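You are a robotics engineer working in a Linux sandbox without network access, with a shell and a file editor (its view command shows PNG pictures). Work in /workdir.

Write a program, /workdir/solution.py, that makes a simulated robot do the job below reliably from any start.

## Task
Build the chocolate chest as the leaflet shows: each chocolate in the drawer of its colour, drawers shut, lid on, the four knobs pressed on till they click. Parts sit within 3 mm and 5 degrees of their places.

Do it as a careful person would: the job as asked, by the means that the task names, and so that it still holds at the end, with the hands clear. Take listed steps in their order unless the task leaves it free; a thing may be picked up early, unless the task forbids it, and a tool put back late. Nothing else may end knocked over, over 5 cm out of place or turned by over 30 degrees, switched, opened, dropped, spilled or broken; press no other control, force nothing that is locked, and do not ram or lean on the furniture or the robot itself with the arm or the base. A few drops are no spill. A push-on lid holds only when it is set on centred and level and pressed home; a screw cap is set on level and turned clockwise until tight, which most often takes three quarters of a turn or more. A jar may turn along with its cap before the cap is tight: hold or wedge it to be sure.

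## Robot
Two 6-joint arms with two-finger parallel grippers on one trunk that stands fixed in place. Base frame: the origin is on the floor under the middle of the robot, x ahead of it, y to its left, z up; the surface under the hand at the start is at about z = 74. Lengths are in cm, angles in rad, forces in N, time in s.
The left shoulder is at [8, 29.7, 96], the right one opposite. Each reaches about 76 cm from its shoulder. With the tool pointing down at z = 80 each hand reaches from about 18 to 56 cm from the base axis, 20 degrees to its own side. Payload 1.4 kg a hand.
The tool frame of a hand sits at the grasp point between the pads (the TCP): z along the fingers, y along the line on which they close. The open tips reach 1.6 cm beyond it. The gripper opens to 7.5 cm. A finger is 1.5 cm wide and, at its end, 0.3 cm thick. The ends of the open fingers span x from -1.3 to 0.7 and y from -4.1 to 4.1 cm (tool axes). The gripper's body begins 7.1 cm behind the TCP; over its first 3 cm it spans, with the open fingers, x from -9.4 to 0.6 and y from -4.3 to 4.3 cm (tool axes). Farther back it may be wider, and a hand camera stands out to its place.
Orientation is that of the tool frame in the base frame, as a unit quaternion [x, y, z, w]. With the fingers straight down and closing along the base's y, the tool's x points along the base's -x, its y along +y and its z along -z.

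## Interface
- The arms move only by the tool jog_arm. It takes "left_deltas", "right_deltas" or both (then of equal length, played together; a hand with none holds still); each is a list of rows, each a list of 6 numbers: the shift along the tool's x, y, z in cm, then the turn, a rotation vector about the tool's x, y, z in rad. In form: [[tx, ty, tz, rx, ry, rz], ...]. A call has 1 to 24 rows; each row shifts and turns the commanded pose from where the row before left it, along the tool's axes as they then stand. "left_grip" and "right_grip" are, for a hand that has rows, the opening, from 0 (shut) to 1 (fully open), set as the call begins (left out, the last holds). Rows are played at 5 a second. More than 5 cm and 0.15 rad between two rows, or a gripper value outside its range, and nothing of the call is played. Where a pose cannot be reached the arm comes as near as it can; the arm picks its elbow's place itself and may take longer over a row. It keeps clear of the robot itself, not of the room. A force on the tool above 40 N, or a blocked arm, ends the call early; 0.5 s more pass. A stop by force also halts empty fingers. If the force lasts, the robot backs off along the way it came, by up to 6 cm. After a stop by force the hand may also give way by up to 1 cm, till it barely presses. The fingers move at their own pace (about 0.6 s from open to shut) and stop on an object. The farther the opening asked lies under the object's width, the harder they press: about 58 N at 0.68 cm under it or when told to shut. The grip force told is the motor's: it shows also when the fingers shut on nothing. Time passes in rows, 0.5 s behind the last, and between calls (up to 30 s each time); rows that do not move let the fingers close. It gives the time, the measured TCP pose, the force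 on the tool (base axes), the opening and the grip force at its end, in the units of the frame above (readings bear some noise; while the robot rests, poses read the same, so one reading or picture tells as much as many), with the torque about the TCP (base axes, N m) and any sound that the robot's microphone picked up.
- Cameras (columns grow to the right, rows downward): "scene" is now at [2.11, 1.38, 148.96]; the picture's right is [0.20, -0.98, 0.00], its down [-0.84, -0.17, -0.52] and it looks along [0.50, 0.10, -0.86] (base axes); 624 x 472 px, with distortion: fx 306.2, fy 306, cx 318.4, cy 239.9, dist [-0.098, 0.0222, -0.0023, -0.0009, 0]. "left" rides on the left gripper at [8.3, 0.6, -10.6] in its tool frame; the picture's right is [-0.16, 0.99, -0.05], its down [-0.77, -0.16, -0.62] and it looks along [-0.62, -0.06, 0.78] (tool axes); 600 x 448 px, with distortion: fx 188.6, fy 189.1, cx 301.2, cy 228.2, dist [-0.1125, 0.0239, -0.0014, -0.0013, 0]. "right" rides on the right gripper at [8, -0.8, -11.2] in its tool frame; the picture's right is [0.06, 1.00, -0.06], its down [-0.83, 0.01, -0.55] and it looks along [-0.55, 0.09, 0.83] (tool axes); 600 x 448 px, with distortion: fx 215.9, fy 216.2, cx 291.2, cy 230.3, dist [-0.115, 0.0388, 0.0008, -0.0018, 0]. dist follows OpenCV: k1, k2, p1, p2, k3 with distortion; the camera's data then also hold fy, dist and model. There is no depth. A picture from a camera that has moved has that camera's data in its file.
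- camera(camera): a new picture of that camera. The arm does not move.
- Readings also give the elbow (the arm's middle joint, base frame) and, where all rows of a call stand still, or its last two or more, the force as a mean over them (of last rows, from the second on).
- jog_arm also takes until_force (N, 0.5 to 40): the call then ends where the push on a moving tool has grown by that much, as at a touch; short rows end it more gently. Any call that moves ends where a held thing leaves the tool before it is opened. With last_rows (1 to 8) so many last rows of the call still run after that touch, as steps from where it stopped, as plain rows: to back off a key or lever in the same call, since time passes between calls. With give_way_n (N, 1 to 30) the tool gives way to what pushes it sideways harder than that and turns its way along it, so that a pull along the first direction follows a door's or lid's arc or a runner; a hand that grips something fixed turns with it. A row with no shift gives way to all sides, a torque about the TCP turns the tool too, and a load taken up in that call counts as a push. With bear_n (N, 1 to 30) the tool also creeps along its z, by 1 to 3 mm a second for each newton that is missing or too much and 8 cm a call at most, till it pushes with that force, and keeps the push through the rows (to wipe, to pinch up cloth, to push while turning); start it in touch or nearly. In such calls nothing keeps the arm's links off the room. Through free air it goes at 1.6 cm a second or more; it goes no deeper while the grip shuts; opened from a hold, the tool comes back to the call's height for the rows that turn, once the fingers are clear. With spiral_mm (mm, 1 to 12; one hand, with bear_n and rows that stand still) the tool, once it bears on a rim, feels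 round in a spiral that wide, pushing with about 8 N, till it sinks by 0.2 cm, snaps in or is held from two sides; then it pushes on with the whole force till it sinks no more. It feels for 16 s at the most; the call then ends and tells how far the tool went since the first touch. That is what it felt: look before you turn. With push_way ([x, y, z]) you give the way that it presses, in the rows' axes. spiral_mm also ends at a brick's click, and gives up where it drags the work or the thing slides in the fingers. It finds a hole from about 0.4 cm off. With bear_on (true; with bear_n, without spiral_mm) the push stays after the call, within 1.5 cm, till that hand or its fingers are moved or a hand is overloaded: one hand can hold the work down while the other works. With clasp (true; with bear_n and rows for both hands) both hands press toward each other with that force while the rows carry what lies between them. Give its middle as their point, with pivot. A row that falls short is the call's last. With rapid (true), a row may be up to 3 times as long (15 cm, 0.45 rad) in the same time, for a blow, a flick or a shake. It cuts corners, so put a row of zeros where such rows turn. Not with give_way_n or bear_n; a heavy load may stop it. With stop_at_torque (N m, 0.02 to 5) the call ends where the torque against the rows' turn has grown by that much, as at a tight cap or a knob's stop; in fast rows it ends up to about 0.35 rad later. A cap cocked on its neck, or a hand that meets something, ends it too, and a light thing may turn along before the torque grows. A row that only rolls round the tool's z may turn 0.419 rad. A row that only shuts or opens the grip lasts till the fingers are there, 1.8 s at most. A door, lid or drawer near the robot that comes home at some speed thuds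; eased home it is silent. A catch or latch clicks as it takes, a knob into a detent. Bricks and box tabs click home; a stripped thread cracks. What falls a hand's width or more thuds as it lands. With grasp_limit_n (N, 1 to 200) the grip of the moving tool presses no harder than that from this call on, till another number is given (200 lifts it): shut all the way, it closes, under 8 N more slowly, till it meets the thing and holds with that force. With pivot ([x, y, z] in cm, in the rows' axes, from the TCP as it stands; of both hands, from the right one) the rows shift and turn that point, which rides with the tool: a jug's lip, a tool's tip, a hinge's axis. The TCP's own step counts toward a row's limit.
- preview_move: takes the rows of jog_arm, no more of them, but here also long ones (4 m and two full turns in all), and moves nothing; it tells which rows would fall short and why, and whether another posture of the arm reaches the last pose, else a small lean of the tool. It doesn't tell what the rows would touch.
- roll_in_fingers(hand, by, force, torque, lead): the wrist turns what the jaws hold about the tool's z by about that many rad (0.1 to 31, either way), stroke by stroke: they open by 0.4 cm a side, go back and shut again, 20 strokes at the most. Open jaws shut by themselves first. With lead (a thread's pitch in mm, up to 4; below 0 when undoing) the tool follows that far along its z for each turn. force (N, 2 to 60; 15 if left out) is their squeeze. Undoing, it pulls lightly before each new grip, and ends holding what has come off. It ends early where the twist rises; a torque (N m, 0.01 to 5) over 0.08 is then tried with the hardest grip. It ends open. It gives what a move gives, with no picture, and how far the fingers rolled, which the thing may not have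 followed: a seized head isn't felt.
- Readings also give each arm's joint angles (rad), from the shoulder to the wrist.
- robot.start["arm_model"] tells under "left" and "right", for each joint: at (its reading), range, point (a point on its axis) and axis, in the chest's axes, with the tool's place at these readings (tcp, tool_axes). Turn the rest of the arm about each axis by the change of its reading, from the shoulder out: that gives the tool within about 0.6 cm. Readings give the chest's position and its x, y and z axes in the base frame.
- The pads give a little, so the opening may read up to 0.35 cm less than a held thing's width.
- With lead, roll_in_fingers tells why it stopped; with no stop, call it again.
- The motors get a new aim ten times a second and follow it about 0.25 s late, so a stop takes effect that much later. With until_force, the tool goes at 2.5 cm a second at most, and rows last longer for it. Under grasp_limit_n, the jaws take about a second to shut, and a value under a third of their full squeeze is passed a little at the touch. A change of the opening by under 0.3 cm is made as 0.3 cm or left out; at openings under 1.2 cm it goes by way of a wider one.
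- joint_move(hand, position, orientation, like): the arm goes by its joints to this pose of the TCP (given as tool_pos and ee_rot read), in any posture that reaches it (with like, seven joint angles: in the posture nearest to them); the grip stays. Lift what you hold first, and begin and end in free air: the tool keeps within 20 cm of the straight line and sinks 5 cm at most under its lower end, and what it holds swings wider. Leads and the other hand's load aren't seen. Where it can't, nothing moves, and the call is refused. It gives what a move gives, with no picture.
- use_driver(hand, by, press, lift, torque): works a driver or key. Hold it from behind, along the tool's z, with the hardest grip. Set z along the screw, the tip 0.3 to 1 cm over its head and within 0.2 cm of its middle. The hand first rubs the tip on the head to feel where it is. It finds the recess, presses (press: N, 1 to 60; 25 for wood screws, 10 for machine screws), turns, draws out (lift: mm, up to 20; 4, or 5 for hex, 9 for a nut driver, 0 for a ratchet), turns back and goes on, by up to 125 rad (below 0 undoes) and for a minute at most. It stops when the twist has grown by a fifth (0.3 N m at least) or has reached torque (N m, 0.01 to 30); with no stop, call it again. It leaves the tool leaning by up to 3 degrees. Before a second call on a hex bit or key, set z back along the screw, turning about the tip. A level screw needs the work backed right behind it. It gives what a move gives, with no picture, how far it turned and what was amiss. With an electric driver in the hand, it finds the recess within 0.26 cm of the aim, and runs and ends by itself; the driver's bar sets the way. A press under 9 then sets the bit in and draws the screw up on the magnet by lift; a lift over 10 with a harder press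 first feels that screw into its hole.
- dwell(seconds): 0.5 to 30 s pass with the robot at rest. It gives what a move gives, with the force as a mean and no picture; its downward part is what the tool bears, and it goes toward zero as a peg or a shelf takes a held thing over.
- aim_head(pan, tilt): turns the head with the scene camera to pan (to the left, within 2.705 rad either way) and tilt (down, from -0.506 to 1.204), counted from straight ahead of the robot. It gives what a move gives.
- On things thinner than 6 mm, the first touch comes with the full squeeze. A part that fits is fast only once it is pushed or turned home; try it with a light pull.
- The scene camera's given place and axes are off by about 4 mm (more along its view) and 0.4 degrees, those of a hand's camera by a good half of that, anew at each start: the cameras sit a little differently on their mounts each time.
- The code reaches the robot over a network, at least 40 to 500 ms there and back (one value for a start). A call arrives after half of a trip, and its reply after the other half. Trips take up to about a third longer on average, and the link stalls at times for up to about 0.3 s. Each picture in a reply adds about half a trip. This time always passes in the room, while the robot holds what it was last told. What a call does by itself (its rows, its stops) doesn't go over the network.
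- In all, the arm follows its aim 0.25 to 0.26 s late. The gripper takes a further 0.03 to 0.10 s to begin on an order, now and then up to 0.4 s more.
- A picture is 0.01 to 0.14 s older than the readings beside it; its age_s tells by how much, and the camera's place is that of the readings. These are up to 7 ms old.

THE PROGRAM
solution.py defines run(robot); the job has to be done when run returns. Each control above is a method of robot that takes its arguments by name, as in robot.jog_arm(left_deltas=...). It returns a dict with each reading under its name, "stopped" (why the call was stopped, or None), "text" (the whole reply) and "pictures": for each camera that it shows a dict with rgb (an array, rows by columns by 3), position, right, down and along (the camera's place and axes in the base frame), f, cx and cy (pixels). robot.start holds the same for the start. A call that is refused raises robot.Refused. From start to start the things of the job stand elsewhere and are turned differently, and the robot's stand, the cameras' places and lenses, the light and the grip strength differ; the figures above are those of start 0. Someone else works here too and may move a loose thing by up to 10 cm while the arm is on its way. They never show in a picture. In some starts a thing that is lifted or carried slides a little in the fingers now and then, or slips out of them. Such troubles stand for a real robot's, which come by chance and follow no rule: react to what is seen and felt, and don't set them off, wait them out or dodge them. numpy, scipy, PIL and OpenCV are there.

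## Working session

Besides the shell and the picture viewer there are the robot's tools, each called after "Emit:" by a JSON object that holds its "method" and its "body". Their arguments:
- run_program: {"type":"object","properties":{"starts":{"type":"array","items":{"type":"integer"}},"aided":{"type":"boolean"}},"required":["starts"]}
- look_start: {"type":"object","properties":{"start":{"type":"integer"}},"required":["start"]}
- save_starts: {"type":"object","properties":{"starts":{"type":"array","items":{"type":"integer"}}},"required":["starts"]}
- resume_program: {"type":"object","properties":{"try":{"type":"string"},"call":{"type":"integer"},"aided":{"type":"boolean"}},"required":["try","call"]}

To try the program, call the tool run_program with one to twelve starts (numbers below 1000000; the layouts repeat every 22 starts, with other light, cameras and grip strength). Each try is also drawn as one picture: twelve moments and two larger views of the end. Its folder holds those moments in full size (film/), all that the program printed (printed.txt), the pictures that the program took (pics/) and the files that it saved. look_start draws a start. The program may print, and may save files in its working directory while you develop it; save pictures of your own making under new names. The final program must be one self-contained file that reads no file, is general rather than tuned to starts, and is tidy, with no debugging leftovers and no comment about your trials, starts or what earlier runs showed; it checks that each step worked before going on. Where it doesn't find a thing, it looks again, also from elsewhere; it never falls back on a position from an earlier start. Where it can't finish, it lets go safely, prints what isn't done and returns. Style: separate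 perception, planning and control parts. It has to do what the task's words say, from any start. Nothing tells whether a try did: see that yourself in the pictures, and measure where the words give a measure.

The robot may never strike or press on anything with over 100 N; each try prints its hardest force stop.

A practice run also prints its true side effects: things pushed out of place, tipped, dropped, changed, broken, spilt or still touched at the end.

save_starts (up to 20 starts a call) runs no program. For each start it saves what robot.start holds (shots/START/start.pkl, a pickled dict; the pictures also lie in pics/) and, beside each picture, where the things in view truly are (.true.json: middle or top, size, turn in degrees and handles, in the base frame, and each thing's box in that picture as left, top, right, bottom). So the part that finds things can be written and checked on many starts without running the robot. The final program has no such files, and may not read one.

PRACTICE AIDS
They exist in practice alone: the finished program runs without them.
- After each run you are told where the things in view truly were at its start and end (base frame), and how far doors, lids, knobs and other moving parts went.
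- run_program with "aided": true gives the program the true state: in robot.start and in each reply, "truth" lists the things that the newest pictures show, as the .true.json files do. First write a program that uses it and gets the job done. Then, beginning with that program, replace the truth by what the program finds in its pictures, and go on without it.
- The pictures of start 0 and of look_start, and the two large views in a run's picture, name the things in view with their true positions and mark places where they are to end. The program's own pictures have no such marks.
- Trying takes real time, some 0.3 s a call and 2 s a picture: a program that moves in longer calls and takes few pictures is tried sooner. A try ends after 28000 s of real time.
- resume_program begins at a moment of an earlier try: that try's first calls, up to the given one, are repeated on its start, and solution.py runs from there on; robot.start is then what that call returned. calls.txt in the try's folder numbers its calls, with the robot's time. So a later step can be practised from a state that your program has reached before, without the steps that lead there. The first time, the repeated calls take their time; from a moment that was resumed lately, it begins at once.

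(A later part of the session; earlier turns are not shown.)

```bash
cd /workdir && wc -l src/*.py dev/*.py && cat src/a_geometry.py src/b_solids.py src/c_models.py
```

```text
   207 src/a_geometry.py
    77 src/b_solids.py
   115 src/c_models.py
   245 src/d_picture.py
   202 src/e_belief.py
   239 src/f_tracker.py
   178 src/g_search.py
   300 src/h_planning.py
   186 src/j_control.py
   228 src/k_skills.py
    32 src/m_job.py
    36 dev/aid.py
    35 dev/armerr.py
    74 dev/ba.py
    75 dev/base0.py
    22 dev/best.py
    26 dev/cols.py
    15 dev/cols2.py
    42 dev/e1.py
    27 dev/e2.py
    38 dev/e3.py
    45 dev/e4.py
    31 dev/e5.py
    22 dev/fine.py
    27 dev/fing.py
    74 dev/fitlib.py
    74 dev/hooks.py
    27 dev/kin0.py
     9 dev/leaf.py
    29 dev/lib.py
     5 dev/lib2.py
    31 dev/pmodels.py
    30 dev/replay.py
    12 dev/t1.py
    10 dev/t2.py
    23 dev/tsurvey.py
     9 dev/x1.py
  2857 total
"""Build the chocolate chest with two soft arms.

The file has five parts: geometry, models, perception, planning and control, followed by
the job itself. Lengths are in cm, angles in rad, poses are 4 x 4 matrices.
"""
import itertools
import math
from functools import lru_cache
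from types import SimpleNamespace

import cv2
import numpy as np
from scipy.spatial import ConvexHull

cv2.setNumThreads(1)

# =============================================================================
# Geometry and arm kinematics
# =============================================================================

X, Y, Z = np.eye(3)
rad = math.radians
norm = np.linalg.norm


def rot_x(a):
    c, s = math.cos(a), math.sin(a)
    return np.array([[1, 0, 0], [0, c, -s], [0, s, c]])


def rot_y(a):
    c, s = math.cos(a), math.sin(a)
    return np.array([[c, 0, s], [0, 1, 0], [-s, 0, c]])


def rot_z(a):
    c, s = math.cos(a), math.sin(a)
    return np.array([[c, -s, 0], [s, c, 0], [0, 0, 1]])


def skew(v):
    return np.array([[0, -v[2], v[1]], [v[2], 0, -v[0]], [-v[1], v[0], 0]])


def rot_exp(v):
    angle = norm(v)
    if angle < 1e-9:
        return np.eye(3) + skew(v)
    k = skew(np.asarray(v) / angle)
    return np.eye(3) + math.sin(angle) * k + (1 - math.cos(angle)) * k @ k


def rot_log(R):
    v = np.array([R[2, 1] - R[1, 2], R[0, 2] - R[2, 0], R[1, 0] - R[0, 1]]) / 2
    sin, cos = norm(v), (np.trace(R) - 1) / 2
    if sin < 1e-6:
        return v if cos > 0 else cv2.Rodrigues(np.ascontiguousarray(R))[0].ravel()
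    return v * math.atan2(sin, cos) / sin


def pose(p=(0, 0, 0), R=None):
    T = np.eye(4)
    T[:3, 3] = p
    if R is not None:
        T[:3, :3] = R
    return T


def inv(T):
    return pose(-T[:3, 3] @ T[:3, :3], T[:3, :3].T)


def apply(T, points):
    return np.asarray(points) @ T[:3, :3].T + T[:3, 3]


def shifted(T, offset):
    return pose(T[:3, 3] + offset, T[:3, :3])


def twist(d):
    """The pose that shifts by d[:3] and turns by the rotation vector d[3:]."""
    return pose(d[:3], rot_exp(d[3:]))


def untwist(T):
    return np.concatenate([T[:3, 3], rot_log(T[:3, :3])])


def adjoint(T):
    """Carries a small twist from the frame T into the frame that T is given in."""
    A = np.zeros((6, 6))
    A[:3, :3] = A[3:, 3:] = T[:3, :3]
    A[:3, 3:] = skew(T[:3, 3]) @ T[:3, :3]
    return A


def separation(A, B):
    """Distance and angle between two poses."""
    d = untwist(inv(A) @ B)
    return norm(d[:3]), norm(d[3:])


def straight(A, B, step, turn=0.12):
    """Poses on the straight way from A (left out) to B."""
    d = untwist(inv(A) @ B)
    count = int(max(norm(d[:3]) / step, norm(d[3:]) / turn)) + 1
    return [A @ twist(d * (i + 1) / count) for i in range(count)]


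def yaw_of(T):
    return math.atan2(T[1, 0], T[0, 0])


def tilt_of(T):
    return math.acos(min(1.0, max(-1.0, T[2, 2])))


def wrap(angle, period=2 * math.pi):
    return (angle + period / 2) % period - period / 2


def unit(v):
    return v / np.maximum(norm(v, axis=-1, keepdims=True), 1e-12)


HANDS = ("left", "right")
ARM_BASE = {"left": np.array([6.0, 30.0, 96.0]), "right": np.array([6.0, -30.0, 96.0])}
TOOL_DOWN = np.diag([-1.0, 1.0, -1.0])
WRIST_IN_TOOL = np.array([-4.4, 0.0, -16.63])
SHOULDER_OFFSET, UPPER_ARM, FOREARM, WRIST_DROP = 2.0, 26.4, np.array([24.5, 0.0, 6.0]), 7.4
JOINT_LOW = np.array([-2.5, -1.536, -1.536, -3.106, -1.536, -2.059])
JOINT_HIGH = np.array([2.5, 2.059, 1.483, -0.035, 1.536, 2.059])


def other(hand):
    return HANDS[1 - HANDS.index(hand)]


def joints_from_reading(hand, angles):
    """The six joint angles, counted alike for both arms."""
    sign = -1 if hand == "left" else 1
    quarter = math.pi / 2
    return np.array([sign * angles[0], angles[1], angles[3] - quarter, angles[4] - quarter,
                     sign * (quarter - angles[5]), -sign * angles[6]])


def chain(hand, q):
    """The tool pose, and a point and the axis of each joint."""
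    R0 = rot_z(q[0])
    shoulder = ARM_BASE[hand] + R0[:, 0] * SHOULDER_OFFSET
    elbow = shoulder + R0 @ rot_y(q[1])[:, 2] * UPPER_ARM
    knuckle = elbow + R0 @ rot_y(q[1] + q[2]) @ FOREARM
    R3 = R0 @ rot_y(q[1] + q[2] + q[3])
    wrist = knuckle - R3[:, 2] * WRIST_DROP
    R = R3 @ rot_x(q[4]) @ rot_z(q[5]) @ TOOL_DOWN
    points = np.array([ARM_BASE[hand], shoulder, elbow, knuckle, wrist, wrist])
    axes = np.array([Z, R0[:, 1], R0[:, 1], R0[:, 1], R3[:, 0], -R[:, 2]])
    return pose(wrist - R @ WRIST_IN_TOOL, R), points, axes


def forward(hand, q):
    return chain(hand, q)[0]


def jacobian(hand, q):
    """Shift and turn of the TCP (base axes) for a turn of each joint."""
    T, points, axes = chain(hand, q)
    return np.vstack([np.cross(axes, T[:3, 3] - points).T, axes.T])


def gravity_torques(hand, q):
    """The load of the arm's own weight on each joint, in N m."""
    T, p, axes = chain(hand, q)
    centres = np.vstack([(p[:4] + p[1:5]) / 2, p[4], apply(T, (-3.5, 0, -10))])
    weights = np.outer([0, 12.8, 9.8, 4.4, 3.9, 7.8], -Z)
    return np.array([np.cross(centres[j:] - p[j], weights[j:]).sum(axis=0) @ axes[j]
                     for j in range(6)]) / 100


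def inverse(hand, T, margin=0.0):
    """Joint angles for a tool pose, or None if they are not `margin` inside their ranges."""
    w = T[:3, 3] + T[:3, :3] @ WRIST_IN_TOOL - ARM_BASE[hand]
    q0 = math.atan2(w[1], w[0])
    M = rot_z(-q0) @ T[:3, :3] @ TOOL_DOWN
    pitch = math.atan2(M[0, 2], M[2, 2])
    x = math.hypot(w[0], w[1]) - SHOULDER_OFFSET + WRIST_DROP * math.sin(pitch)
    z = w[2] + WRIST_DROP * math.cos(pitch)
    fore = math.hypot(FOREARM[0], FOREARM[2])
    cos = (x * x + z * z - UPPER_ARM ** 2 - fore ** 2) / (2 * UPPER_ARM * fore)
    if abs(cos) > 1:
        return None
    bend = math.acos(cos)
    q1 = math.atan2(x, z) - math.atan2(fore * math.sin(bend), UPPER_ARM + fore * cos)
    q2 = bend - math.pi / 2 + math.atan2(FOREARM[2], FOREARM[0])
    q = np.array([q0, q1, q2, pitch - q1 - q2, math.asin(min(1.0, max(-1.0, -M[1, 2]))),
                  math.atan2(M[1, 0], M[1, 1])])
    return q if joint_room(q) > margin else None


def joint_room(q):
    return min((q - JOINT_LOW).min(), (JOINT_HIGH - q).min())


def tool_axes(heading, pitch=0.0, roll=0.0):
    """Fingers down, camera looking toward `heading`; `pitch` swings the fingers ahead."""
    return rot_z(heading) @ rot_x(roll) @ rot_y(-pitch) @ TOOL_DOWN


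# =============================================================================
# Models: every thing is a set of coloured convex solids
# =============================================================================

COLOURS = ("table", "white", "pink", "gold", "red", "green", "blue", "purple", "wood", "black",
           "brown", "unknown")
COLOUR = {name: i for i, name in enumerate(COLOURS)}
FLAVOURS = ("red", "green", "blue", "purple")
MAX_PLANES = 14


def solid(colour, corners, planes, edges=(), is_round=False, traced=True):
    padding = np.tile([0.0, 0.0, 0.0, -1e3], (MAX_PLANES - len(planes), 1))
    return SimpleNamespace(colour=COLOUR[colour], corners=corners, edges=edges, is_round=is_round,
                           planes=np.vstack([planes, padding]), traced=traced)


def box(colour, xs, ys, zs, traced=True):
    spans = np.sort(np.array([xs, ys, zs], float), axis=1)
    corners = np.array(list(itertools.product(*spans)))
    planes = np.vstack([np.c_[-np.eye(3), spans[:, 0]], np.c_[np.eye(3), -spans[:, 1]]])
    edges = [(i, i | bit) for bit in (4, 2, 1) for i in range(8) if not i & bit]
    return solid(colour, corners, planes, edges, traced=traced)


def turned(colour, profile, frame=np.eye(4), traced=True):
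    """A convex body of revolution about the frame's z; `profile` lists (radius, height)."""
    angles = np.arange(32) * math.pi / 16
    circle = np.c_[np.cos(angles), np.sin(angles), 0 * angles]
    corners = np.vstack([circle * r + Z * h for r, h in profile])
    normals = np.vstack([circle[::4], unit(circle[2::8] + Z), Z, -Z]) @ frame[:3, :3].T
    corners = apply(frame, corners)
    planes = np.c_[normals, -(corners @ normals.T).max(axis=0)]
    return solid(colour, corners, planes, is_round=True, traced=traced)


def hull(colour, corners, traced=False):
    corners = np.array(corners, float)
    shell = ConvexHull(corners)
    faces = np.unique(shell.equations.round(5), axis=0)
    on_face = abs(corners @ faces[:, :3].T + faces[:, 3]) < 1e-3
    edges = [(i, j) for i, j in itertools.combinations(range(len(corners)), 2)
             if (on_face[i] & on_face[j]).sum() > 1]
    return solid(colour, corners, faces, edges, traced=traced)


class Shape:
    """Solids packed into arrays, with points strewn along their edges."""

    def __init__(self, solids, step=0.35):
        self.solids = solids
        self.planes = np.array([s.planes for s in solids])
        self.colours = np.array([s.colour for s in solids])
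        self.traced = np.array([s.traced for s in solids])
        self.is_round = np.array([s.is_round for s in solids])
        self.boxes = np.array([list(itertools.product(*zip(s.corners.min(0), s.corners.max(0))))
                               for s in solids])
        self.low, self.high = self.boxes.min(axis=(0, 1)), self.boxes.max(axis=(0, 1))
        self.middle, self.radius = (self.low + self.high) / 2, norm(self.high - self.low) / 2
        rows = []
        for index, s in enumerate(solids):
            for i, j in s.edges:
                span = s.corners[j] - s.corners[i]
                count = int(norm(span) / step)
                rows += [[*(s.corners[i] + span * (k + 0.5) / count), *unit(span), index]
                         for k in range(count)]
        rows = np.array(rows).reshape(-1, 7)
        self.points, self.tangents, self.owner = rows[:, :3], rows[:, 3:6], rows[:, 6].astype(int)
        skin = np.vstack([s.corners[::1 + s.is_round] for s in solids] + [self.points])
        self.skin = skin[np.sort(np.unique((skin / 0.13).round(), axis=0, return_index=True)[1])]


def moved_planes(planes, T, scale=1.0):
    normals = planes[..., :3] @ T[:3, :3].T
    return np.concatenate([normals, (planes[..., 3] * scale - normals @ T[:3, 3])[..., None]], -1)


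# The parts at scale 1. Each has its origin in the middle of its foot and its front toward -y.

def carcass_solids():
    side, wall, front, back, floor, rail, ledge, top = 6.15, 6.47, -3.38, 3.5, 0.79, 1.45, 4.24, 9.04
    solids = [box("white", (-7.49, 7.49), (-4.62, 4.62), (0, floor)),
              box("pink", (-wall, wall), (back, 3.82), (floor, top)),
              box("white", (-0.39, 0.39), (front, -3.14), (floor, rail))]
    for s in (-1, 1):
        solids += [box("pink", (s * side, s * wall), (front, back), (floor, top)),
                   box("white", (s * 5.9, s * side), (front, back), (floor, ledge), traced=False),
                   box("pink", (s * 5.93, s * side), (front, -3.13), (ledge, 8.6), traced=False),
                   box("white", (s * 0.18, s * 0.39), (-3.14, back), (floor, rail)),
                   box("white", (s * 0.18, s * 0.39), (2.7, back), (rail, ledge))]
        solids += [box("white", (s * wall, s * (wall + 0.015)), (y, y + 1.25), (floor, top - 0.01))
                   for y in -2.79 + 2.367 * np.arange(3)]
    return solids + [box("white", (x, x + 1.25), (3.82, 3.835), (floor, top - 0.01))
                     for x in -5.56 + 2.467 * np.arange(5)]


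def drawer_solids(colour):
    return [box(colour, (-2.666, 2.666), (-3.385, -3.065), (0, 3.29)),
            box(colour, (-2.666, 2.666), (3.185, 3.385), (0, 3.29)),
            box(colour, (-2.666, -2.46), (-3.065, 3.185), (0, 3.29)),
            box(colour, (2.46, 2.666), (-3.065, 3.185), (0, 3.29)),
            box(colour, (-2.46, 2.46), (-3.065, 3.185), (0, 0.3), traced=False),
            turned("gold", [(0.2, 0), (0.2, 0.25), (0.2, 0.5)], PEG),
            turned("brown", [(1.73, 0.3), (1.73, 1.01)], pose((0, 0.06, 0)), traced=False)]


def shelf_solids():
    return [box("white", (-6.08, 6.08), (-3.21, 3.21), (0, 0.26)),
            box("white", (-0.36, 0.36), (-3.21, 3.21), (0.26, 3.8)),
            box("white", (-6.08, -5.87), (-3.21, 3.21), (0.26, 3.8)),
            box("white", (5.87, 6.08), (-3.21, 3.21), (0.26, 3.8))]


def lid_solids():
    return [box("pink", (-6.86, 6.86), (-4.0, 4.0), (0, 1.1)),
            box("gold", (-6.87, 6.87), (-0.7, 0.7), (0, 1.11)),
            box("gold", (-0.7, 0.7), (-4.01, 4.01), (0, 1.11)),
            turned("gold", [(2.2, 1.1), (2.2, 2.2), (1.5, 3.1)], traced=False)]


def stand_solids():
    return [box("wood", (-2.0, 2.0), (-4.5, 4.5), (0, STAND_FLOOR), traced=False),
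            box("wood", (-0.5, -0.2), (-3.8, 3.8), (STAND_FLOOR, 1.8), traced=False),
            box("wood", (0.2, 0.5), (-3.8, 3.8), (STAND_FLOOR, 1.8), traced=False)]


@lru_cache(maxsize=None)
def shape_of(kind, flavour=None):
    if kind == "drawer":
        return Shape(drawer_solids(flavour))
    if kind == "chocolate":
        return Shape([turned(flavour, [(1.33, 0), (1.36, 0.75), (1.36, 1.5), (1.19, 1.89),
                                       (0.76, 2.17), (0.1, 2.27)])])
    if kind == "knob":
        return Shape([turned("gold", [(0.73, 0), (0.733, 0.43), (0.73, 0.86)]),
                      turned("gold", [(0.85, 0.86), (0.853, 1.27), (0.85, 1.68), (0.47, 1.79),
                                      (0.05, 1.84)])])
    if kind == "divider":
        return Shape([box("gold", (-0.14, 0.14), (-3.22, 3.22), (0, 3.44))])
    return Shape({"carcass": carcass_solids, "shelf": shelf_solids, "lid": lid_solids,
                  "stand": stand_solids}[kind]())


MAIN_COLOUR = {"carcass": "pink", "lid": "pink", "shelf": "white", "divider": "gold", "knob": "gold"}
STAND_FLOOR = 0.65
MAT = 0.09
PEG = pose((0, -3.385, 1.69), rot_x(math.pi / 2))
CUP = pose((0, 0.06, 0.3))
SEATS = {"divider": pose((0, 0.18, 0.79)), "shelf": pose((0, 0.18, 4.24)),
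         "lid": pose((0, 0.22, 8.2))}
BAYS = [pose((x, 0.08, z)) for z in (0.79, 4.5) for x in (-3.13, 3.13)]

# The robot. A finger is given by cuts across it: z, its span in x, and its thickness at both edges.

PAD_MIDDLE = -0.05
FINGER_TIP = 1.6
FINGER_CUTS = ((FINGER_TIP, -0.62, 0.5, 0.2, 0.26), (-1.2, -2.6, 0.55, 0.45, 0.82),
               (-4.8, -5.6, 0.6, 1.6, 2.33), (-7.1, -9.2, 0.6, 2.4, 2.5))


def finger_solids(gap, side):
    rings = [[(x, PAD_MIDDLE + side * (gap / 2 + y), z)
              for x, thick in ((x0, t0), (x1, t1)) for y in (0, thick)]
             for z, x0, x1, t0, t1 in FINGER_CUTS]
    return [hull("black", lower + upper, traced=i == 0)
            for i, (lower, upper) in enumerate(zip(rings, rings[1:]))]


@lru_cache(maxsize=None)
def gripper_shape(gap):
    return Shape(finger_solids(gap, -1) + finger_solids(gap, 1) + [
        box("black", (-9.4, 0.8), (-4.6, 4.6), (-10.1, -6.6), traced=False),
        box("black", (-8.2, -0.6), (-3.8, 3.8), (-20, -10.1), traced=False)])


@lru_cache(maxsize=None)
def link_shape(length, radius):
    return Shape([turned("unknown", [(radius, -3.5), (radius, length + 3.5)], traced=False)])


CAMERA_SHAPE = Shape([box("black", (-1.7, 1.7), (-1.7, 1.7), (-3.3, -0.1), traced=False)], 1.0)


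def link_poses(hand, q):
    """The arm's links as cylinders, each with its pose."""
    points = chain(hand, q)[1]
    for a, b, radius in ((1, 2, 5.0), (2, 3, 5.5), (3, 4, 5.5)):
        span = points[b] - points[a]
        axes = rot_z(math.atan2(span[1], span[0])) @ rot_y(math.acos(unit(span)[2]))
        yield link_shape(round(norm(span)), radius), pose(points[a], axes)
```

```bash
cd /workdir && cat runs/010_start0/log.txt | tail -70; ls runs/010_start0 runs/010_start0/pics | head -100
```

```text
[6 11s] SURVEY missing []
[9 19s] look l [-8.3  3.1 -3.7 -4.1  2.1 -0.8] 7
[11 23s] look l [-0.6 -2.8 -0.5  0.8 -0.4  0.2] 7
[13 27s] look l [ 0.3 -1.5 -0.7 -0.4 -0.1  0. ] 6
[15 32s] look l [-0.2 -0.  -1.   0.1  0.1 -0. ] 5
[17 35s] look l [-0.1  0.7  0.1 -0.1 -0.1 -0.1] 7
[17 35s] ('red', 'purple', 'green', 'blue') 0.99 74.29
[17 35s] PICK knob right round [0.  0.  1.2] 45 at [32. -1.] 0
[21 46s] look r [10.9 -3.7  0.7 -2.6 -1.4  2.9] 6
[23 50s] look r [ 1.6 -1.2 -1.3 -0.2 -0.1  0.2] 2
[25 53s] look r [-0.   1.  -1.3  0.1  0.   0.2] 4
[27 57s] look r [-0.6  0.3 -1.3  0.1  0.1 -0.1] 2
[29 60s] look r [-0.   1.1  0.6 -0.2  0.3  0.1] 2
[31 66s] look r [-1.8 -0.5 -2.2  0.3 -0.3 -0.3] 4 | knob 1 0.75 0.88 1.00 [-1.9 -3.6  0.   0.   0.  -0.2]
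[33 68s] look r [-0.3 -0.1 -0.9 -0.1 -0.   0.1] 4 | knob 1 0.91 0.89 1.00 [-0.5 -0.5  0.   0.   0.   0.6]
[35 71s] gap 1.62 of 1.69 57.7 force [-0.41 -0.44  0.38]
[37 73s] look r [ 0.3  0.  -0.1  0.2  0.2 -0.1] 3 | knob 1 0.61 0.93 0.93 [0.2 0.7 0.5 0.  0.3 0.1]
[37 73s] SETDOWN knob [38. 22.] 0
[41 79s] look r [ 0.  -2.4 -2.5  0.6 -0.   0. ] 6 | knob 1 0.91 0.96 0.94 [ 0.3  0.6 -0.2 -0.6  0.4  0. ]
[47 86s] look r [-0.2  0.6  2.5  0.2 -0.  -0. ] 6 | knob 1 0.75 0.82 1.00 [-0.4 -1.1  0.   0.   0.  -0. ]
[47 86s] PICK carcass left wall [0.   3.66 7.9 ] 15 at [51.  9.] 124
[53 104s] look l [ 4.5 -1.3 -0.4  0.   0.3  0.2] 6 | carcass 1 0.88 0.92 1.00 [ 1.3  1.7  0.   0.   0.  -0.3]
[55 106s] look l [ 0.8  0.6  0.5 -0.2  0.1  0.1] 6 | carcass 1 0.91 0.94 0.98 [-0.2 -0.4  0.   0.   0.   0. ]
[60 112s] gap 0.25 of 0.32 58.5 force [-0.29 -0.27  1.42]
[62 114s] look l [ 0.9  0.9 -0.6 -0.   0.2  0.1] 6 | carcass 1 0.88 0.96 0.95 [ 0.   1.1 -1.   0.7 -0.1  0.4]
[62 114s] SETDOWN carcass [34.  1.] -136
[66 120s] look l [ 1.7  0.3 -2.5  0.2 -0.   0.3] 4 | carcass 1 0.97 0.92 0.95 [ 0.   0.2 -0.2  0.1  0.   0. ]
[74 129s] look l [ 1.2  1.5 -1.8  0.3 -0.2  0. ] 5 | carcass 1 0.91 0.95 0.98 [ 0.5  0.5  0.   0.   0.  -0.1]
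[74 129s] home err [ 0.3  1.6  0.1  0.   0.  -0. ]
[75 130s] CHECKPOINT home
[75 130s] PICK divider left ends [0.  0.  2.4] 42 at [64. 48.] 174
[79 139s] look l [ 0.6 -0.5  1.  -0.1  0.4 -0.2] 5 | divider 1 0.95 0.95 0.77 [-0.7 -1.2 -0.2 -0.3  0.2  0.1]
[81 141s] look l [ 0.4  1.7  1.5 -0.2  0.2  0.2] 3 | divider 1 0.63 1.00 0.64 [ 0.1  0.   0.  -0.  -0.  -0. ]
[86 148s] gap 6.47 of 6.4 9.9 force [ 0.16 -0.05  0.48]
[88 151s] look l [ 1.4  0.5  0.3 -0.1  0.6 -0. ] 3 | divider 1 0.58 0.90 0.89 [-19.2  -8.2  -1.1  -1.8  -3.3  10.7]
[89 152s] PRINT the divider is not in the hand
[91 157s] SURVEY missing []
[91 157s] PICK divider left ends [0.  0.  2.4] 30 at [59. 48.] 2
[93 162s] look l [-1.   1.1 -0.7 -0.1 -0.4  0.1] 6 | divider 1 0.60 0.73 1.00 [ -8.4  12.7   0.    0.    0.  -10. ]
[93 162s] PRINT the divider lies otherwise than planned for
[93 162s] PICK divider left faces [ 0.  -1.6  2.6] 42 at [58. 50.] -8
[95 166s] look l [-1.5  1.9  2.1 -0.2  0.2 -0.6] 2 | divider 0 0.36 0.62 1.00 [-0.1 -0.1  0.   0.   0.   0. ]
[95 166s] PRINT the divider is not where it was
[97 171s] SURVEY missing []
[97 171s] PICK divider left ends [0.  0.  2.4] 30 at [59. 48.] 2
[99 176s] look l [-1.3  0.9 -0.3  0.  -0.4  0.1] 6 | divider 1 0.53 0.71 1.00 [-7.7 12.8  0.   0.   0.  -9.7]
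[101 178s] look l [-1.1  0.3  0.   0.1 -0.2 -0.1] 4 | divider 0 0.34 0.44 0.99 [ 0.  0.  0.  0.  0. -0.]
[101 178s] PRINT the divider is not where it was
[101 178s] Traceback (most recent call last):
  File "solution.py", line 2117, in run
    try:experiment(job,name)
        ~~~~~~~~~~^^^^^^^^^^
  File "solution.py", line 2128, in experiment
    job.attempt(job.fetch,job.divider,ok)
    ~~~~~~~~~~~^^^^^^^^^^^^^^^^^^^^^^^^^^
  File "solution.py", line 2010, in attempt
    raise Trouble("giving up")
<run_path>.Trouble: giving up

runs/010_start0:
calls.txt
film
film.png
log.txt
ov
pics
printed.txt
solution.py

runs/010_start0/pics:
000_left.json
000_left.png
000_right.json
000_right.png
000_scene.json
000_scene.png
007_scene.json
007_scene.png
008_left.json
008_left.png
011_left.json
011_left.png
013_left.json
013_left.png
016_left.json
016_left.png
018_left.json
018_left.png
021_left.json
021_left.png
024_right.json
024_right.png
026_right.json
026_right.png
029_right.json
029_right.png
031_right.json
031_right.png
034_right.json
034_right.png
036_right.json
036_right.png
039_right.json
039_right.png
041_right.json
041_right.png
046_right.json
046_right.png
051_right.json
051_right.png
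058_right.json
058_right.png
066_left.json
066_left.png
068_left.json
068_left.png
076_left.json
076_left.png
081_left.json
081_left.png
090_left.json
090_left.png
096_left.json
096_left.png
099_left.json
099_left.png
107_left.json
107_left.png
110_scene.json
110_scene.png
112_left.json
112_left.png
115_left.json
115_left.png
117_scene.json
117_scene.png
119_left.json
119_left.png
121_left.json
121_left.png
```

```bash
cd /workdir && cat src/d_picture.py src/e_belief.py
```

```text
# =============================================================================
# Perception 1: pictures, colours and edges
# =============================================================================

BORDER = 30
NEAR = 1.0
TABLE_HEIGHT = 74.0
TABLE_TINT = np.array([-0.2, -0.15])
WORK_AREA = np.mgrid[28:60:1.5, -20:42:1.5].reshape(2, -1).T


def camera_pose(shot):
    u, _, v = np.linalg.svd(np.c_[shot["right"], shot["down"], shot["along"]])
    return pose(shot["position"], u @ v)


class Lens:
    """A camera's pictures as an ideal pinhole would take them."""

    def __init__(self, shot):
        height, width = shot["rgb"].shape[:2]
        self.f = shot["f"]
        self.centre = np.array([shot["cx"], shot["cy"]]) + BORDER
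        self.size = (width + 2 * BORDER, height + 2 * BORDER)
        real = np.array([[self.f, 0, shot["cx"]], [0, shot.get("fy", self.f), shot["cy"]], [0, 0, 1]])
        ideal = np.array([[self.f, 0, self.centre[0]], [0, self.f, self.centre[1]], [0, 0, 1]])
        self.maps = cv2.initUndistortRectifyMap(real, np.array(shot.get("dist", [0.0] * 5)), None,
                                                ideal, self.size, cv2.CV_32FC1)
        self.valid = ((self.maps[0] > 3) & (self.maps[0] < width - 4)
                      & (self.maps[1] > 3) & (self.maps[1] < height - 4))
        self.gain = np.ones(3, np.float32)
        self.balance(shot)

    def balance(self, shot):
        """Take out the colour cast, by the green of the table."""
        spots = np.c_[WORK_AREA, np.full(len(WORK_AREA), TABLE_HEIGHT)]
        points = apply(inv(camera_pose(shot)), spots)
        flat = cv2.blur(cv2.remap(np.asarray(shot["rgb"], "f4"), *self.maps, cv2.INTER_LINEAR), (5, 5))
        pixels = lookup(flat, self.project(points[self.sees(points)])) + 1
        pixels = pixels[(pixels[:, 1] > 50) & (pixels[:, 1] < 245)]
        if len(pixels) < 30:
            return
        tint = np.log(pixels[:, ::2] / pixels[:, 1:2])
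        alike = norm(tint[:, None] - tint, axis=2) < 0.06
        common = alike.sum(axis=1) > 0.4 * alike.sum(axis=1).max()
        green = tint[common][tint[common].sum(axis=1).argmin()]
        for _ in range(4):
            green = np.median(tint[norm(tint - green, axis=1) < 0.1], axis=0)
        red, blue = np.exp(TABLE_TINT - green)
        self.gain = np.array([red, 1, blue], np.float32)

    def develop(self, rgb):
        flat = cv2.remap(np.asarray(rgb, np.float32), *self.maps, cv2.INTER_LINEAR,
                         borderMode=cv2.BORDER_REPLICATE)
        glare = ramp(flat.min(axis=2, keepdims=True), 225, 250)
        return (flat + np.maximum(flat - 235, 0) * 1.5) * (self.gain + (1 - self.gain) * glare)

    def project(self, points):
        return points[..., :2] / np.maximum(points[..., 2:], 1e-3) * self.f + self.centre

    def rays(self, pixels):
        flat = (np.asarray(pixels, float) - self.centre) / self.f
        return np.concatenate([flat, np.ones_like(flat[..., :1])], axis=-1)

    def sees(self, points):
        return (points[..., 2] > NEAR) & lookup(self.valid, self.project(points))


def lookup(image, pixels):
    column = np.clip(pixels[..., 0] + 0.5, 0, image.shape[1] - 1).astype(int)
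    row = np.clip(pixels[..., 1] + 0.5, 0, image.shape[0] - 1).astype(int)
    return image[row, column]


def sample(image, pixels):
    return cv2.remap(image, pixels.astype(np.float32), None, cv2.INTER_LINEAR,
                     borderMode=cv2.BORDER_REPLICATE)


def ramp(x, zero, one):
    return np.clip((x - zero) / (one - zero), 0, 1)


# Hue and its half-width in degrees, then where the saturation fades in and out.
PALETTE = {
    "table": (133, 24, 0.08, 0.135, 0.24, 0.31),
    "white": (0, 400, -1.0, 0.0, 0.13, 0.22),
    "pink": (335, 26, 0.11, 0.19, 0.45, 0.53),
    "gold": (45, 18, 0.30, 0.44, 2.0, 3.0),
    "red": (356, 14, 0.42, 0.52, 2.0, 3.0),
    "green": (133, 22, 0.23, 0.31, 2.0, 3.0),
    "blue": (206, 18, 0.22, 0.33, 2.0, 3.0),
    "purple": (268, 22, 0.14, 0.24, 2.0, 3.0),
    "wood": (42, 25, 0.10, 0.17, 0.38, 0.48),
    "black": (0, 400, -1.0, 0.0, 0.32, 0.5),
    "brown": (10, 400, -1.0, 0.0, 2.0, 3.0),
    "unknown": (0, 400, -1.0, 0.0, 2.0, 3.0),
}
PALETTE_ROWS = np.array([PALETTE[name] for name in COLOURS], np.float32)


def to_hsv(rgb):
    return cv2.cvtColor(np.asarray(rgb, np.float32), cv2.COLOR_RGB2HSV)


def likeness(hsv, colour):
    """How well pixels fit a colour (an index, or an array of them), from 0 to 1."""
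    hue, width, s0, s1, s2, s3 = np.moveaxis(PALETTE_ROWS[colour], -1, 0)
    h, s, v = np.moveaxis(hsv, -1, 0)
    off = 180 - abs(abs(h - hue) - 180)
    s = s * (1 + (colour == COLOUR["white"]) * 0.55 * ramp(abs(h - 133), 80, 20))
    fit = ramp(off, width + 12, width) * ramp(s, s0, s1) * ramp(s, s3, s2)
    dark = (colour == COLOUR["black"]) | (colour == COLOUR["brown"])
    floor = np.where(colour == COLOUR["white"], np.float32(35), np.float32(8))
    return (fit * np.where(dark, ramp(v, 110, 75), ramp(v, floor, floor * 1.6))).astype("f4")


class Stage:
    """Bodies in a camera's frame. `placed` lists (shape, pose, scale); `mat` is the table top."""

    def __init__(self, lens, placed, mat):
        self.lens, self.placed = lens, placed
        self.up, self.level = mat[:3, 2], mat[:3, 2] @ mat[:3, 3]
        self.planes = np.vstack([moved_planes(s.planes, T, k) for s, T, k in placed]).astype("f4")
        self.colours = np.concatenate([s.colours for s, _, _ in placed] + [[COLOUR["table"]]])
        counts = [len(s.solids) for s, _, _ in placed]
        self.first = np.cumsum([0] + counts)
        self.body = np.append(np.repeat(np.arange(len(placed)), counts), -1)
        corners = np.vstack([apply(T, s.boxes * k) for s, T, k in placed])
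        pixels = lens.project(corners)
        self.low, self.high = pixels.min(axis=1) - 1, pixels.max(axis=1) + 1
        self.low[corners[..., 2].max(axis=1) < NEAR] = 1e9

    def cast(self, pixels, skip=None):
        """Depth, solid (-1 for none) and surface normal of what each pixel shows."""
        u, v = pixels[:, :1], pixels[:, 1:]
        ray, piece = np.nonzero((u > self.low[:, 0]) & (u < self.high[:, 0])
                                & (v > self.low[:, 1]) & (v < self.high[:, 1]))
        planes = self.planes[piece]
        slope = np.einsum("npk,nk->np", planes[..., :3], self.lens.rays(pixels).astype("f4")[ray])
        slope[abs(slope) < 1e-7] = 1e-7
        reach = -planes[..., 3] / slope
        entries = np.where(slope < 0, reach, -1e9)
        face = entries.argmax(axis=1)
        entry = entries[np.arange(len(face)), face]
        hit = (entry < np.where(slope > 0, reach, 1e9).min(axis=1)) & (entry > 0)
        if skip is not None:
            hit &= piece != skip[ray]
        order = np.nonzero(hit)[0][np.argsort(-entry[hit])]
        depth, shown = np.full(len(pixels), 1e3), np.full(len(pixels), -1)
        normal = np.tile(self.up, (len(pixels), 1))
        depth[ray[order]], shown[ray[order]] = entry[order], piece[order]
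        normal[ray[order]] = planes[order, face[order], :3]
        return depth, shown, normal

    def above_mat(self, points):
        return points + np.outer(np.maximum(self.level - points @ self.up, 0), self.up)

    def edge_points(self, index, spacing):
        """Points on a body's edges and round outlines, with their normals in the picture."""
        shape, T, scale = self.placed[index]
        keep = shape.traced[shape.owner]
        points = self.above_mat(apply(T, shape.points[keep] * scale))
        run = (self.lens.project(points + 0.35 * shape.tangents[keep] @ T[:3, :3].T)
               - self.lens.project(points))
        owner = shape.owner[keep]
        for k in np.nonzero(shape.is_round & shape.traced)[0]:
            corners = self.above_mat(apply(T, shape.solids[k].corners * scale))
            if corners[:, 2].min() < NEAR:
                continue
            rim = corners[cv2.convexHull(self.lens.project(corners).astype("f4"),
                                         returnPoints=False)[:, 0]]
            ahead = np.roll(rim, -1, axis=0)
            for share in (0.25, 0.75):
                points = np.vstack([points, rim + share * (ahead - rim)])
                run = np.vstack([run, (self.lens.project(ahead) - self.lens.project(rim)) / 2])
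                owner = np.append(owner, np.full(len(rim), k))
        seen = self.lens.sees(points)
        travelled = np.cumsum(np.minimum(norm(run, axis=1), spacing) * seen) / spacing
        keep = np.diff(np.floor(travelled + 0.5), prepend=0) > 0
        run = unit(run[keep])
        return points[keep], np.c_[run[:, 1], -run[:, 0]], owner[keep]

    def outline(self, index, spacing=3.0):
        """The visible edge points of a body, with what is to be seen on either side."""
        shape = self.placed[index][0]
        points, normals, owner = self.edge_points(index, spacing)
        pixels, own = self.lens.project(points), owner + self.first[index]
        is_round = shape.is_round[owner]
        steps = np.array([-3.5, -1.7, -0.25, 0.25, 1.7, 3.5])
        probes = pixels + steps[:, None, None] * normals
        depth, shown, facing = (a.reshape(6, len(points), *a.shape[1:]) for a in self.cast(
            probes.reshape(-1, 2), np.tile(np.where(is_round, own, -1), 6)))
        visible = self.cast(pixels, np.where(is_round, own, -1))[0] > points[:, 2] - 0.04
        shown[:3, is_round] = own[is_round]
        colours = self.colours[shown]
        same = colours[2] == colours[3]
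        brighter = (facing[3] - facing[2]) @ self.up * (colours[2] != COLOUR["black"])
        foreign = (colours == COLOUR["black"]) & (self.body[shown] != index)
        hidden = (foreign | (colours == COLOUR["unknown"])).any(axis=0)
        keep = (visible & ~hidden & (shown[2:4] == own).any(axis=0)
                & (~same | (abs(brighter) > 0.5) & ~is_round))
        keep &= same | (colours[1] != colours[4]) | (abs(brighter) > 0.5)
        return SimpleNamespace(points=points[keep], pixels=pixels[keep], normals=normals[keep],
                               before=colours[1][keep], after=colours[4][keep], owner=owner[keep],
                               polarity=(np.sign(brighter) * same)[keep])


def match_edges(image, outline, reach):
    """For each outline point: how far along its normal the edge lies, and how sure that is."""
    count = len(outline.pixels)
    steps = np.arange(-2 * reach - 4, 2 * reach + 5) / 2
    line = outline.pixels[:, None] + steps[:, None] * outline.normals[:, None]
    along = (outline.normals[:, ::-1] * [1.2, -1.2])[:, None]
    profile = (sample(image, line - along) + sample(image, line) + sample(image, line + along)) / 3
    change = profile[:, 4:-2] - profile[:, 2:-4]
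    strength = norm(change, axis=2)
    left, middle, right = strength[:, :-2], strength[:, 1:-1], strength[:, 2:]
    hsv = to_hsv(profile)
    before = likeness(hsv, outline.before[:, None])
    after = likeness(hsv, outline.after[:, None])
    fades = np.where(outline.before[:, None] == COLOUR["table"], 0, before[:, :-8] - before[:, 8:])
    grows = np.where(outline.after[:, None] == COLOUR["table"], 0, after[:, 8:] - after[:, :-8])
    fit = np.where((outline.before == outline.after)[:, None],
                   np.maximum(before[:, :-8], after[:, 8:]), np.maximum(fades, grows))
    agrees = change[:, 1:-1].sum(axis=2) * outline.polarity[:, None] >= 0
    contrast = middle / (hsv[:, 4:-4, 2] + 30)
    quality = (ramp(fit, 0.05, 0.6) * ramp(contrast, 0.02, 0.10) * agrees
               * (middle >= left) * (middle > right))
    offsets = steps[4:-4]
    best = (quality * np.sqrt(middle) * np.exp(-(offsets / reach) ** 2)).argmax(axis=1)
    pick = np.arange(count), best
    bend = np.minimum(left[pick] - 2 * middle[pick] + right[pick], -1e-6)
    return offsets[best] + np.clip((left[pick] - right[pick]) / bend, -1, 1) / 4, quality[pick]


def pixel_jacobian(lens, points, origin):
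    """How pixels move with a twist in the camera's frame, and with growth about `origin`."""
    x, y, z = points.T
    zero = np.zeros_like(z)
    shift = lens.f * np.stack([np.c_[1 / z, zero, -x / z ** 2], np.c_[zero, 1 / z, -y / z ** 2]], 1)
    turn = np.cross(points[:, None], shift)
    return np.concatenate([shift, turn, shift @ (points - origin)[:, :, None]], axis=2)


# =============================================================================
# Perception 2: one Kalman filter over the parts' poses and the robot's own errors
# =============================================================================

ON_TABLE = np.array([1, 1, 0, 0, 0, 0.2])
ANY_WAY = np.array([1, 1, 1, 0.2, 0.2, 0.2])
JOINT_PLAY = 0.0034
JOINT_DRIFT = np.array([1.5, 1.2, 1.2, 2.0, 2.0, 2.5]) / 1000


class Part:
    """A thing on the table (parent None), in a hand (parent is its name) or on another part."""

    def __init__(self, kind, flavour=None):
        self.kind, self.flavour = kind, flavour
        self.name = f"{flavour} {kind}" if flavour else kind
        self.shape = shape_of(kind, flavour)
        self.colour = COLOUR[flavour or MAIN_COLOUR.get(kind, "wood")]
        self.is_round = kind in ("chocolate", "knob")
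        self.parent, self.local = None, np.eye(4)
        self.located, self.facing = False, 0.0

    def root(self):
        return self.parent.root() if isinstance(self.parent, Part) else self


def nudged(T, d):
    """T shifted and turned about its own origin, along the axes that it is given in."""
    return pose(T[:3, 3] + d[:3], rot_exp(d[3:]) @ T[:3, :3])


class Belief:
    def __init__(self, start):
        self.mean, self.cov, self.slots = np.zeros(0), np.zeros((0, 0)), {}
        self.parts, self.arms, self.mounts = [], {}, {}
        self.declare("scale", [0.05], [0.98])
        self.declare("table", [0.8], [TABLE_HEIGHT])
        self.declare("scene", [0.35, 0.35, 0.5, 0.006, 0.006, 0.006])
        for hand in HANDS:
            self.declare((hand, "offset"), [0.015] * 3 + [0.05] * 3)
            self.declare((hand, "play"), [0.001] * 6, [-JOINT_PLAY] + [-0.0007] * 5)
            self.declare((hand, "sag"), [0.0015] * 3 + [0.003] * 3)
            self.declare((hand, "drift"), JOINT_DRIFT)
            self.declare((hand, "base"), [1.2] * 3 + [0.006, 0.012, 0], [0, 0, 0, 0, -0.01, 0])
            self.declare((hand, "mount"), [0.18] * 3 + [0.004] * 3)
        self.read(start)
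        for hand in HANDS:
            told = forward(hand, self.arms[hand].q)
            self.mounts[hand] = inv(told) @ camera_pose(start["pictures"][hand])
            T, J = self.frame(hand)
            self.update((adjoint(pose(-T[:3, 3])) @ J)[:3], np.eye(3) / 0.7 ** 2,
                        (told[:3, 3] - T[:3, 3]) / 0.7 ** 2)

    def declare(self, name, sigma, mean=None):
        size, extra = len(self.mean), len(sigma)
        self.slots[name] = slice(size, size + extra)
        self.mean = np.append(self.mean, np.zeros(extra) if mean is None else mean)
        self.cov = np.pad(self.cov, (0, extra))
        self.loosen(name, sigma)

    def __getitem__(self, name):
        return self.mean[self.slots[name]]

    @property
    def scale(self):
        return self["scale"][0]

    @property
    def table(self):
        return self["table"][0]

    def scaled(self, T):
        return pose(T[:3, 3] * self.scale, T[:3, :3])

    def loosen(self, name, sigma, keep=1.0):
        slot = self.slots[name]
        self.cov[slot] *= keep
        self.cov[:, slot] *= keep
        self.cov[slot, slot] += np.diag(np.square(sigma))

    def update(self, J, information, pull):
        """Take in a measurement of J @ change, given as information matrix and vector."""
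        cross = self.cov @ J.T
        gain = cross @ np.linalg.inv(np.eye(len(J)) + information @ J @ cross)
        self.mean += gain @ pull
        self.cov -= gain @ information @ cross.T
        self.cov = (self.cov + self.cov.T) / 2
        for part in self.parts:
            part.local = nudged(part.local, self[part])
            self[part][:] = 0

    # The robot

    def read(self, reply):
        for hand in HANDS:
            q = joints_from_reading(hand, reply[hand + "_joint angles"])
            finer = inverse(hand, pose(reply[hand + "_tool_pos"], forward(hand, q)[:3, :3]), -0.1)
            if finer is not None and abs(finer - q).max() < 0.02:
                q = finer
            last = self.arms.get(hand, SimpleNamespace(q=q, play=np.zeros(6)))
            self.arms[hand] = SimpleNamespace(
                q=q, gap=reply[hand + "_finger_gap"],
                play=np.clip(last.play + (q - last.q) / JOINT_PLAY, -1, 1))
            travel = abs(q - last.q).max()
            keep = math.exp(-travel / 0.2 - 0.08 * (travel > 0.002))
            self[hand, "drift"][:] *= keep
            self.loosen((hand, "drift"), JOINT_DRIFT * math.sqrt(1 - keep ** 2), keep)

    @staticmethod
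    def joint_terms(hand, q, play):
        load = gravity_torques(hand, q)
        sag = np.concatenate([load[:3] - [0, 7, 6], np.tanh(load[3:] / 0.1)])
        return {"offset": 1, "drift": 1, "play": play, "sag": sag}

    def joint_error(self, hand, q, play=0):
        return sum(self[hand, name] * k for name, k in self.joint_terms(hand, q, play).items())

    def base_error(self, hand):
        return nudged(pose(ARM_BASE[hand]), self[hand, "base"]) @ pose(-ARM_BASE[hand])

    def tool_at(self, hand, q):
        """Where the tool truly is when the motors stand at q, leaving out the small errors."""
        return self.base_error(hand) @ forward(hand, q + self[hand, "offset"])

    def motors_for(self, hand, T, margin=0.0):
        """The reverse of tool_at; None if the pose is out of reach."""
        q = inverse(hand, inv(self.base_error(hand)) @ T, -0.2)
        if q is None:
            return None
        q = q - self[hand, "offset"]
        return q if joint_room(q) > margin else None

    def columns(self, name, block):
        J = np.zeros((len(block), len(self.mean)))
        J[:, self.slots[name]] = block
        return J

    def frame(self, thing):
        """The pose of the table, a hand or a part, and how it moves with the state."""
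        if thing is None:
            return pose(Z * self.table), self.columns("table", np.eye(6)[:, 2:3])
        if isinstance(thing, Part):
            carrier, J = self.frame(thing.parent)
            T = carrier @ thing.local
            return T, J + self.columns(thing, adjoint(pose(T[:3, 3], carrier[:3, :3])))
        arm = self.arms[thing]
        terms = self.joint_terms(thing, arm.q, arm.play)
        T, points, axes = chain(thing, arm.q + sum(self[thing, n] * k for n, k in terms.items()))
        screws = np.vstack([np.cross(points, axes).T, axes.T])
        J = sum(self.columns((thing, name), screws * k) for name, k in terms.items())
        return (self.base_error(thing) @ T,
                J + self.columns((thing, "base"), adjoint(pose(ARM_BASE[thing]))))

    def pose(self, thing):
        return self.frame(thing)[0]

    def camera(self, name, told=None):
        if name == "scene":
            T = told @ twist(self["scene"])
            return T, self.columns("scene", adjoint(T))
        tool, J = self.frame(name)
        T = tool @ self.mounts[name] @ twist(self[name, "mount"])
        return T, J + self.columns((name, "mount"), adjoint(T))

    def robot_bodies(self, hand, q=None, gap=None):
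        """Gripper, camera and links as (shape, pose, scale), as they are or at motor angles q."""
        arm = self.arms[hand]
        tool = self.pose(hand) if q is None else self.tool_at(hand, q)
        links = link_poses(hand, (arm.q if q is None else q) + self[hand, "offset"])
        return [(gripper_shape(round(max(arm.gap if gap is None else gap, 0) * 50) / 50), tool, 1),
                (CAMERA_SHAPE, tool @ self.mounts[hand], 1)] + [
                    (shape, self.base_error(hand) @ T, 1) for shape, T in links]

    # The parts

    def add_part(self, kind, flavour=None):
        part = Part(kind, flavour)
        self.parts.append(part)
        self.declare(part, np.zeros(6))
        return part

    def located(self):
        return [part for part in self.parts if part.located and part.root().located]

    def family(self, part):
        """The part and all that it carries."""
        return [part] + [kin for child in self.parts if child.parent is part and child.located
                         for kin in self.family(child)]

    def put(self, part, parent, local, sigma):
        part.parent, part.local, part.located = parent, local, True
        self.loosen(part, sigma, keep=0)

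    def attach(self, part, parent):
        """Let the part ride on another parent from now on, without moving it."""
        (T, J), (carrier, carrier_J) = self.frame(part), self.frame(parent)
        change = np.eye(len(self.mean))
        change[self.slots[part]] = adjoint(inv(pose(T[:3, 3], carrier[:3, :3]))) @ (J - carrier_J)
        self.cov = change @ self.cov @ change.T
        part.parent, part.local = parent, inv(carrier) @ T
```

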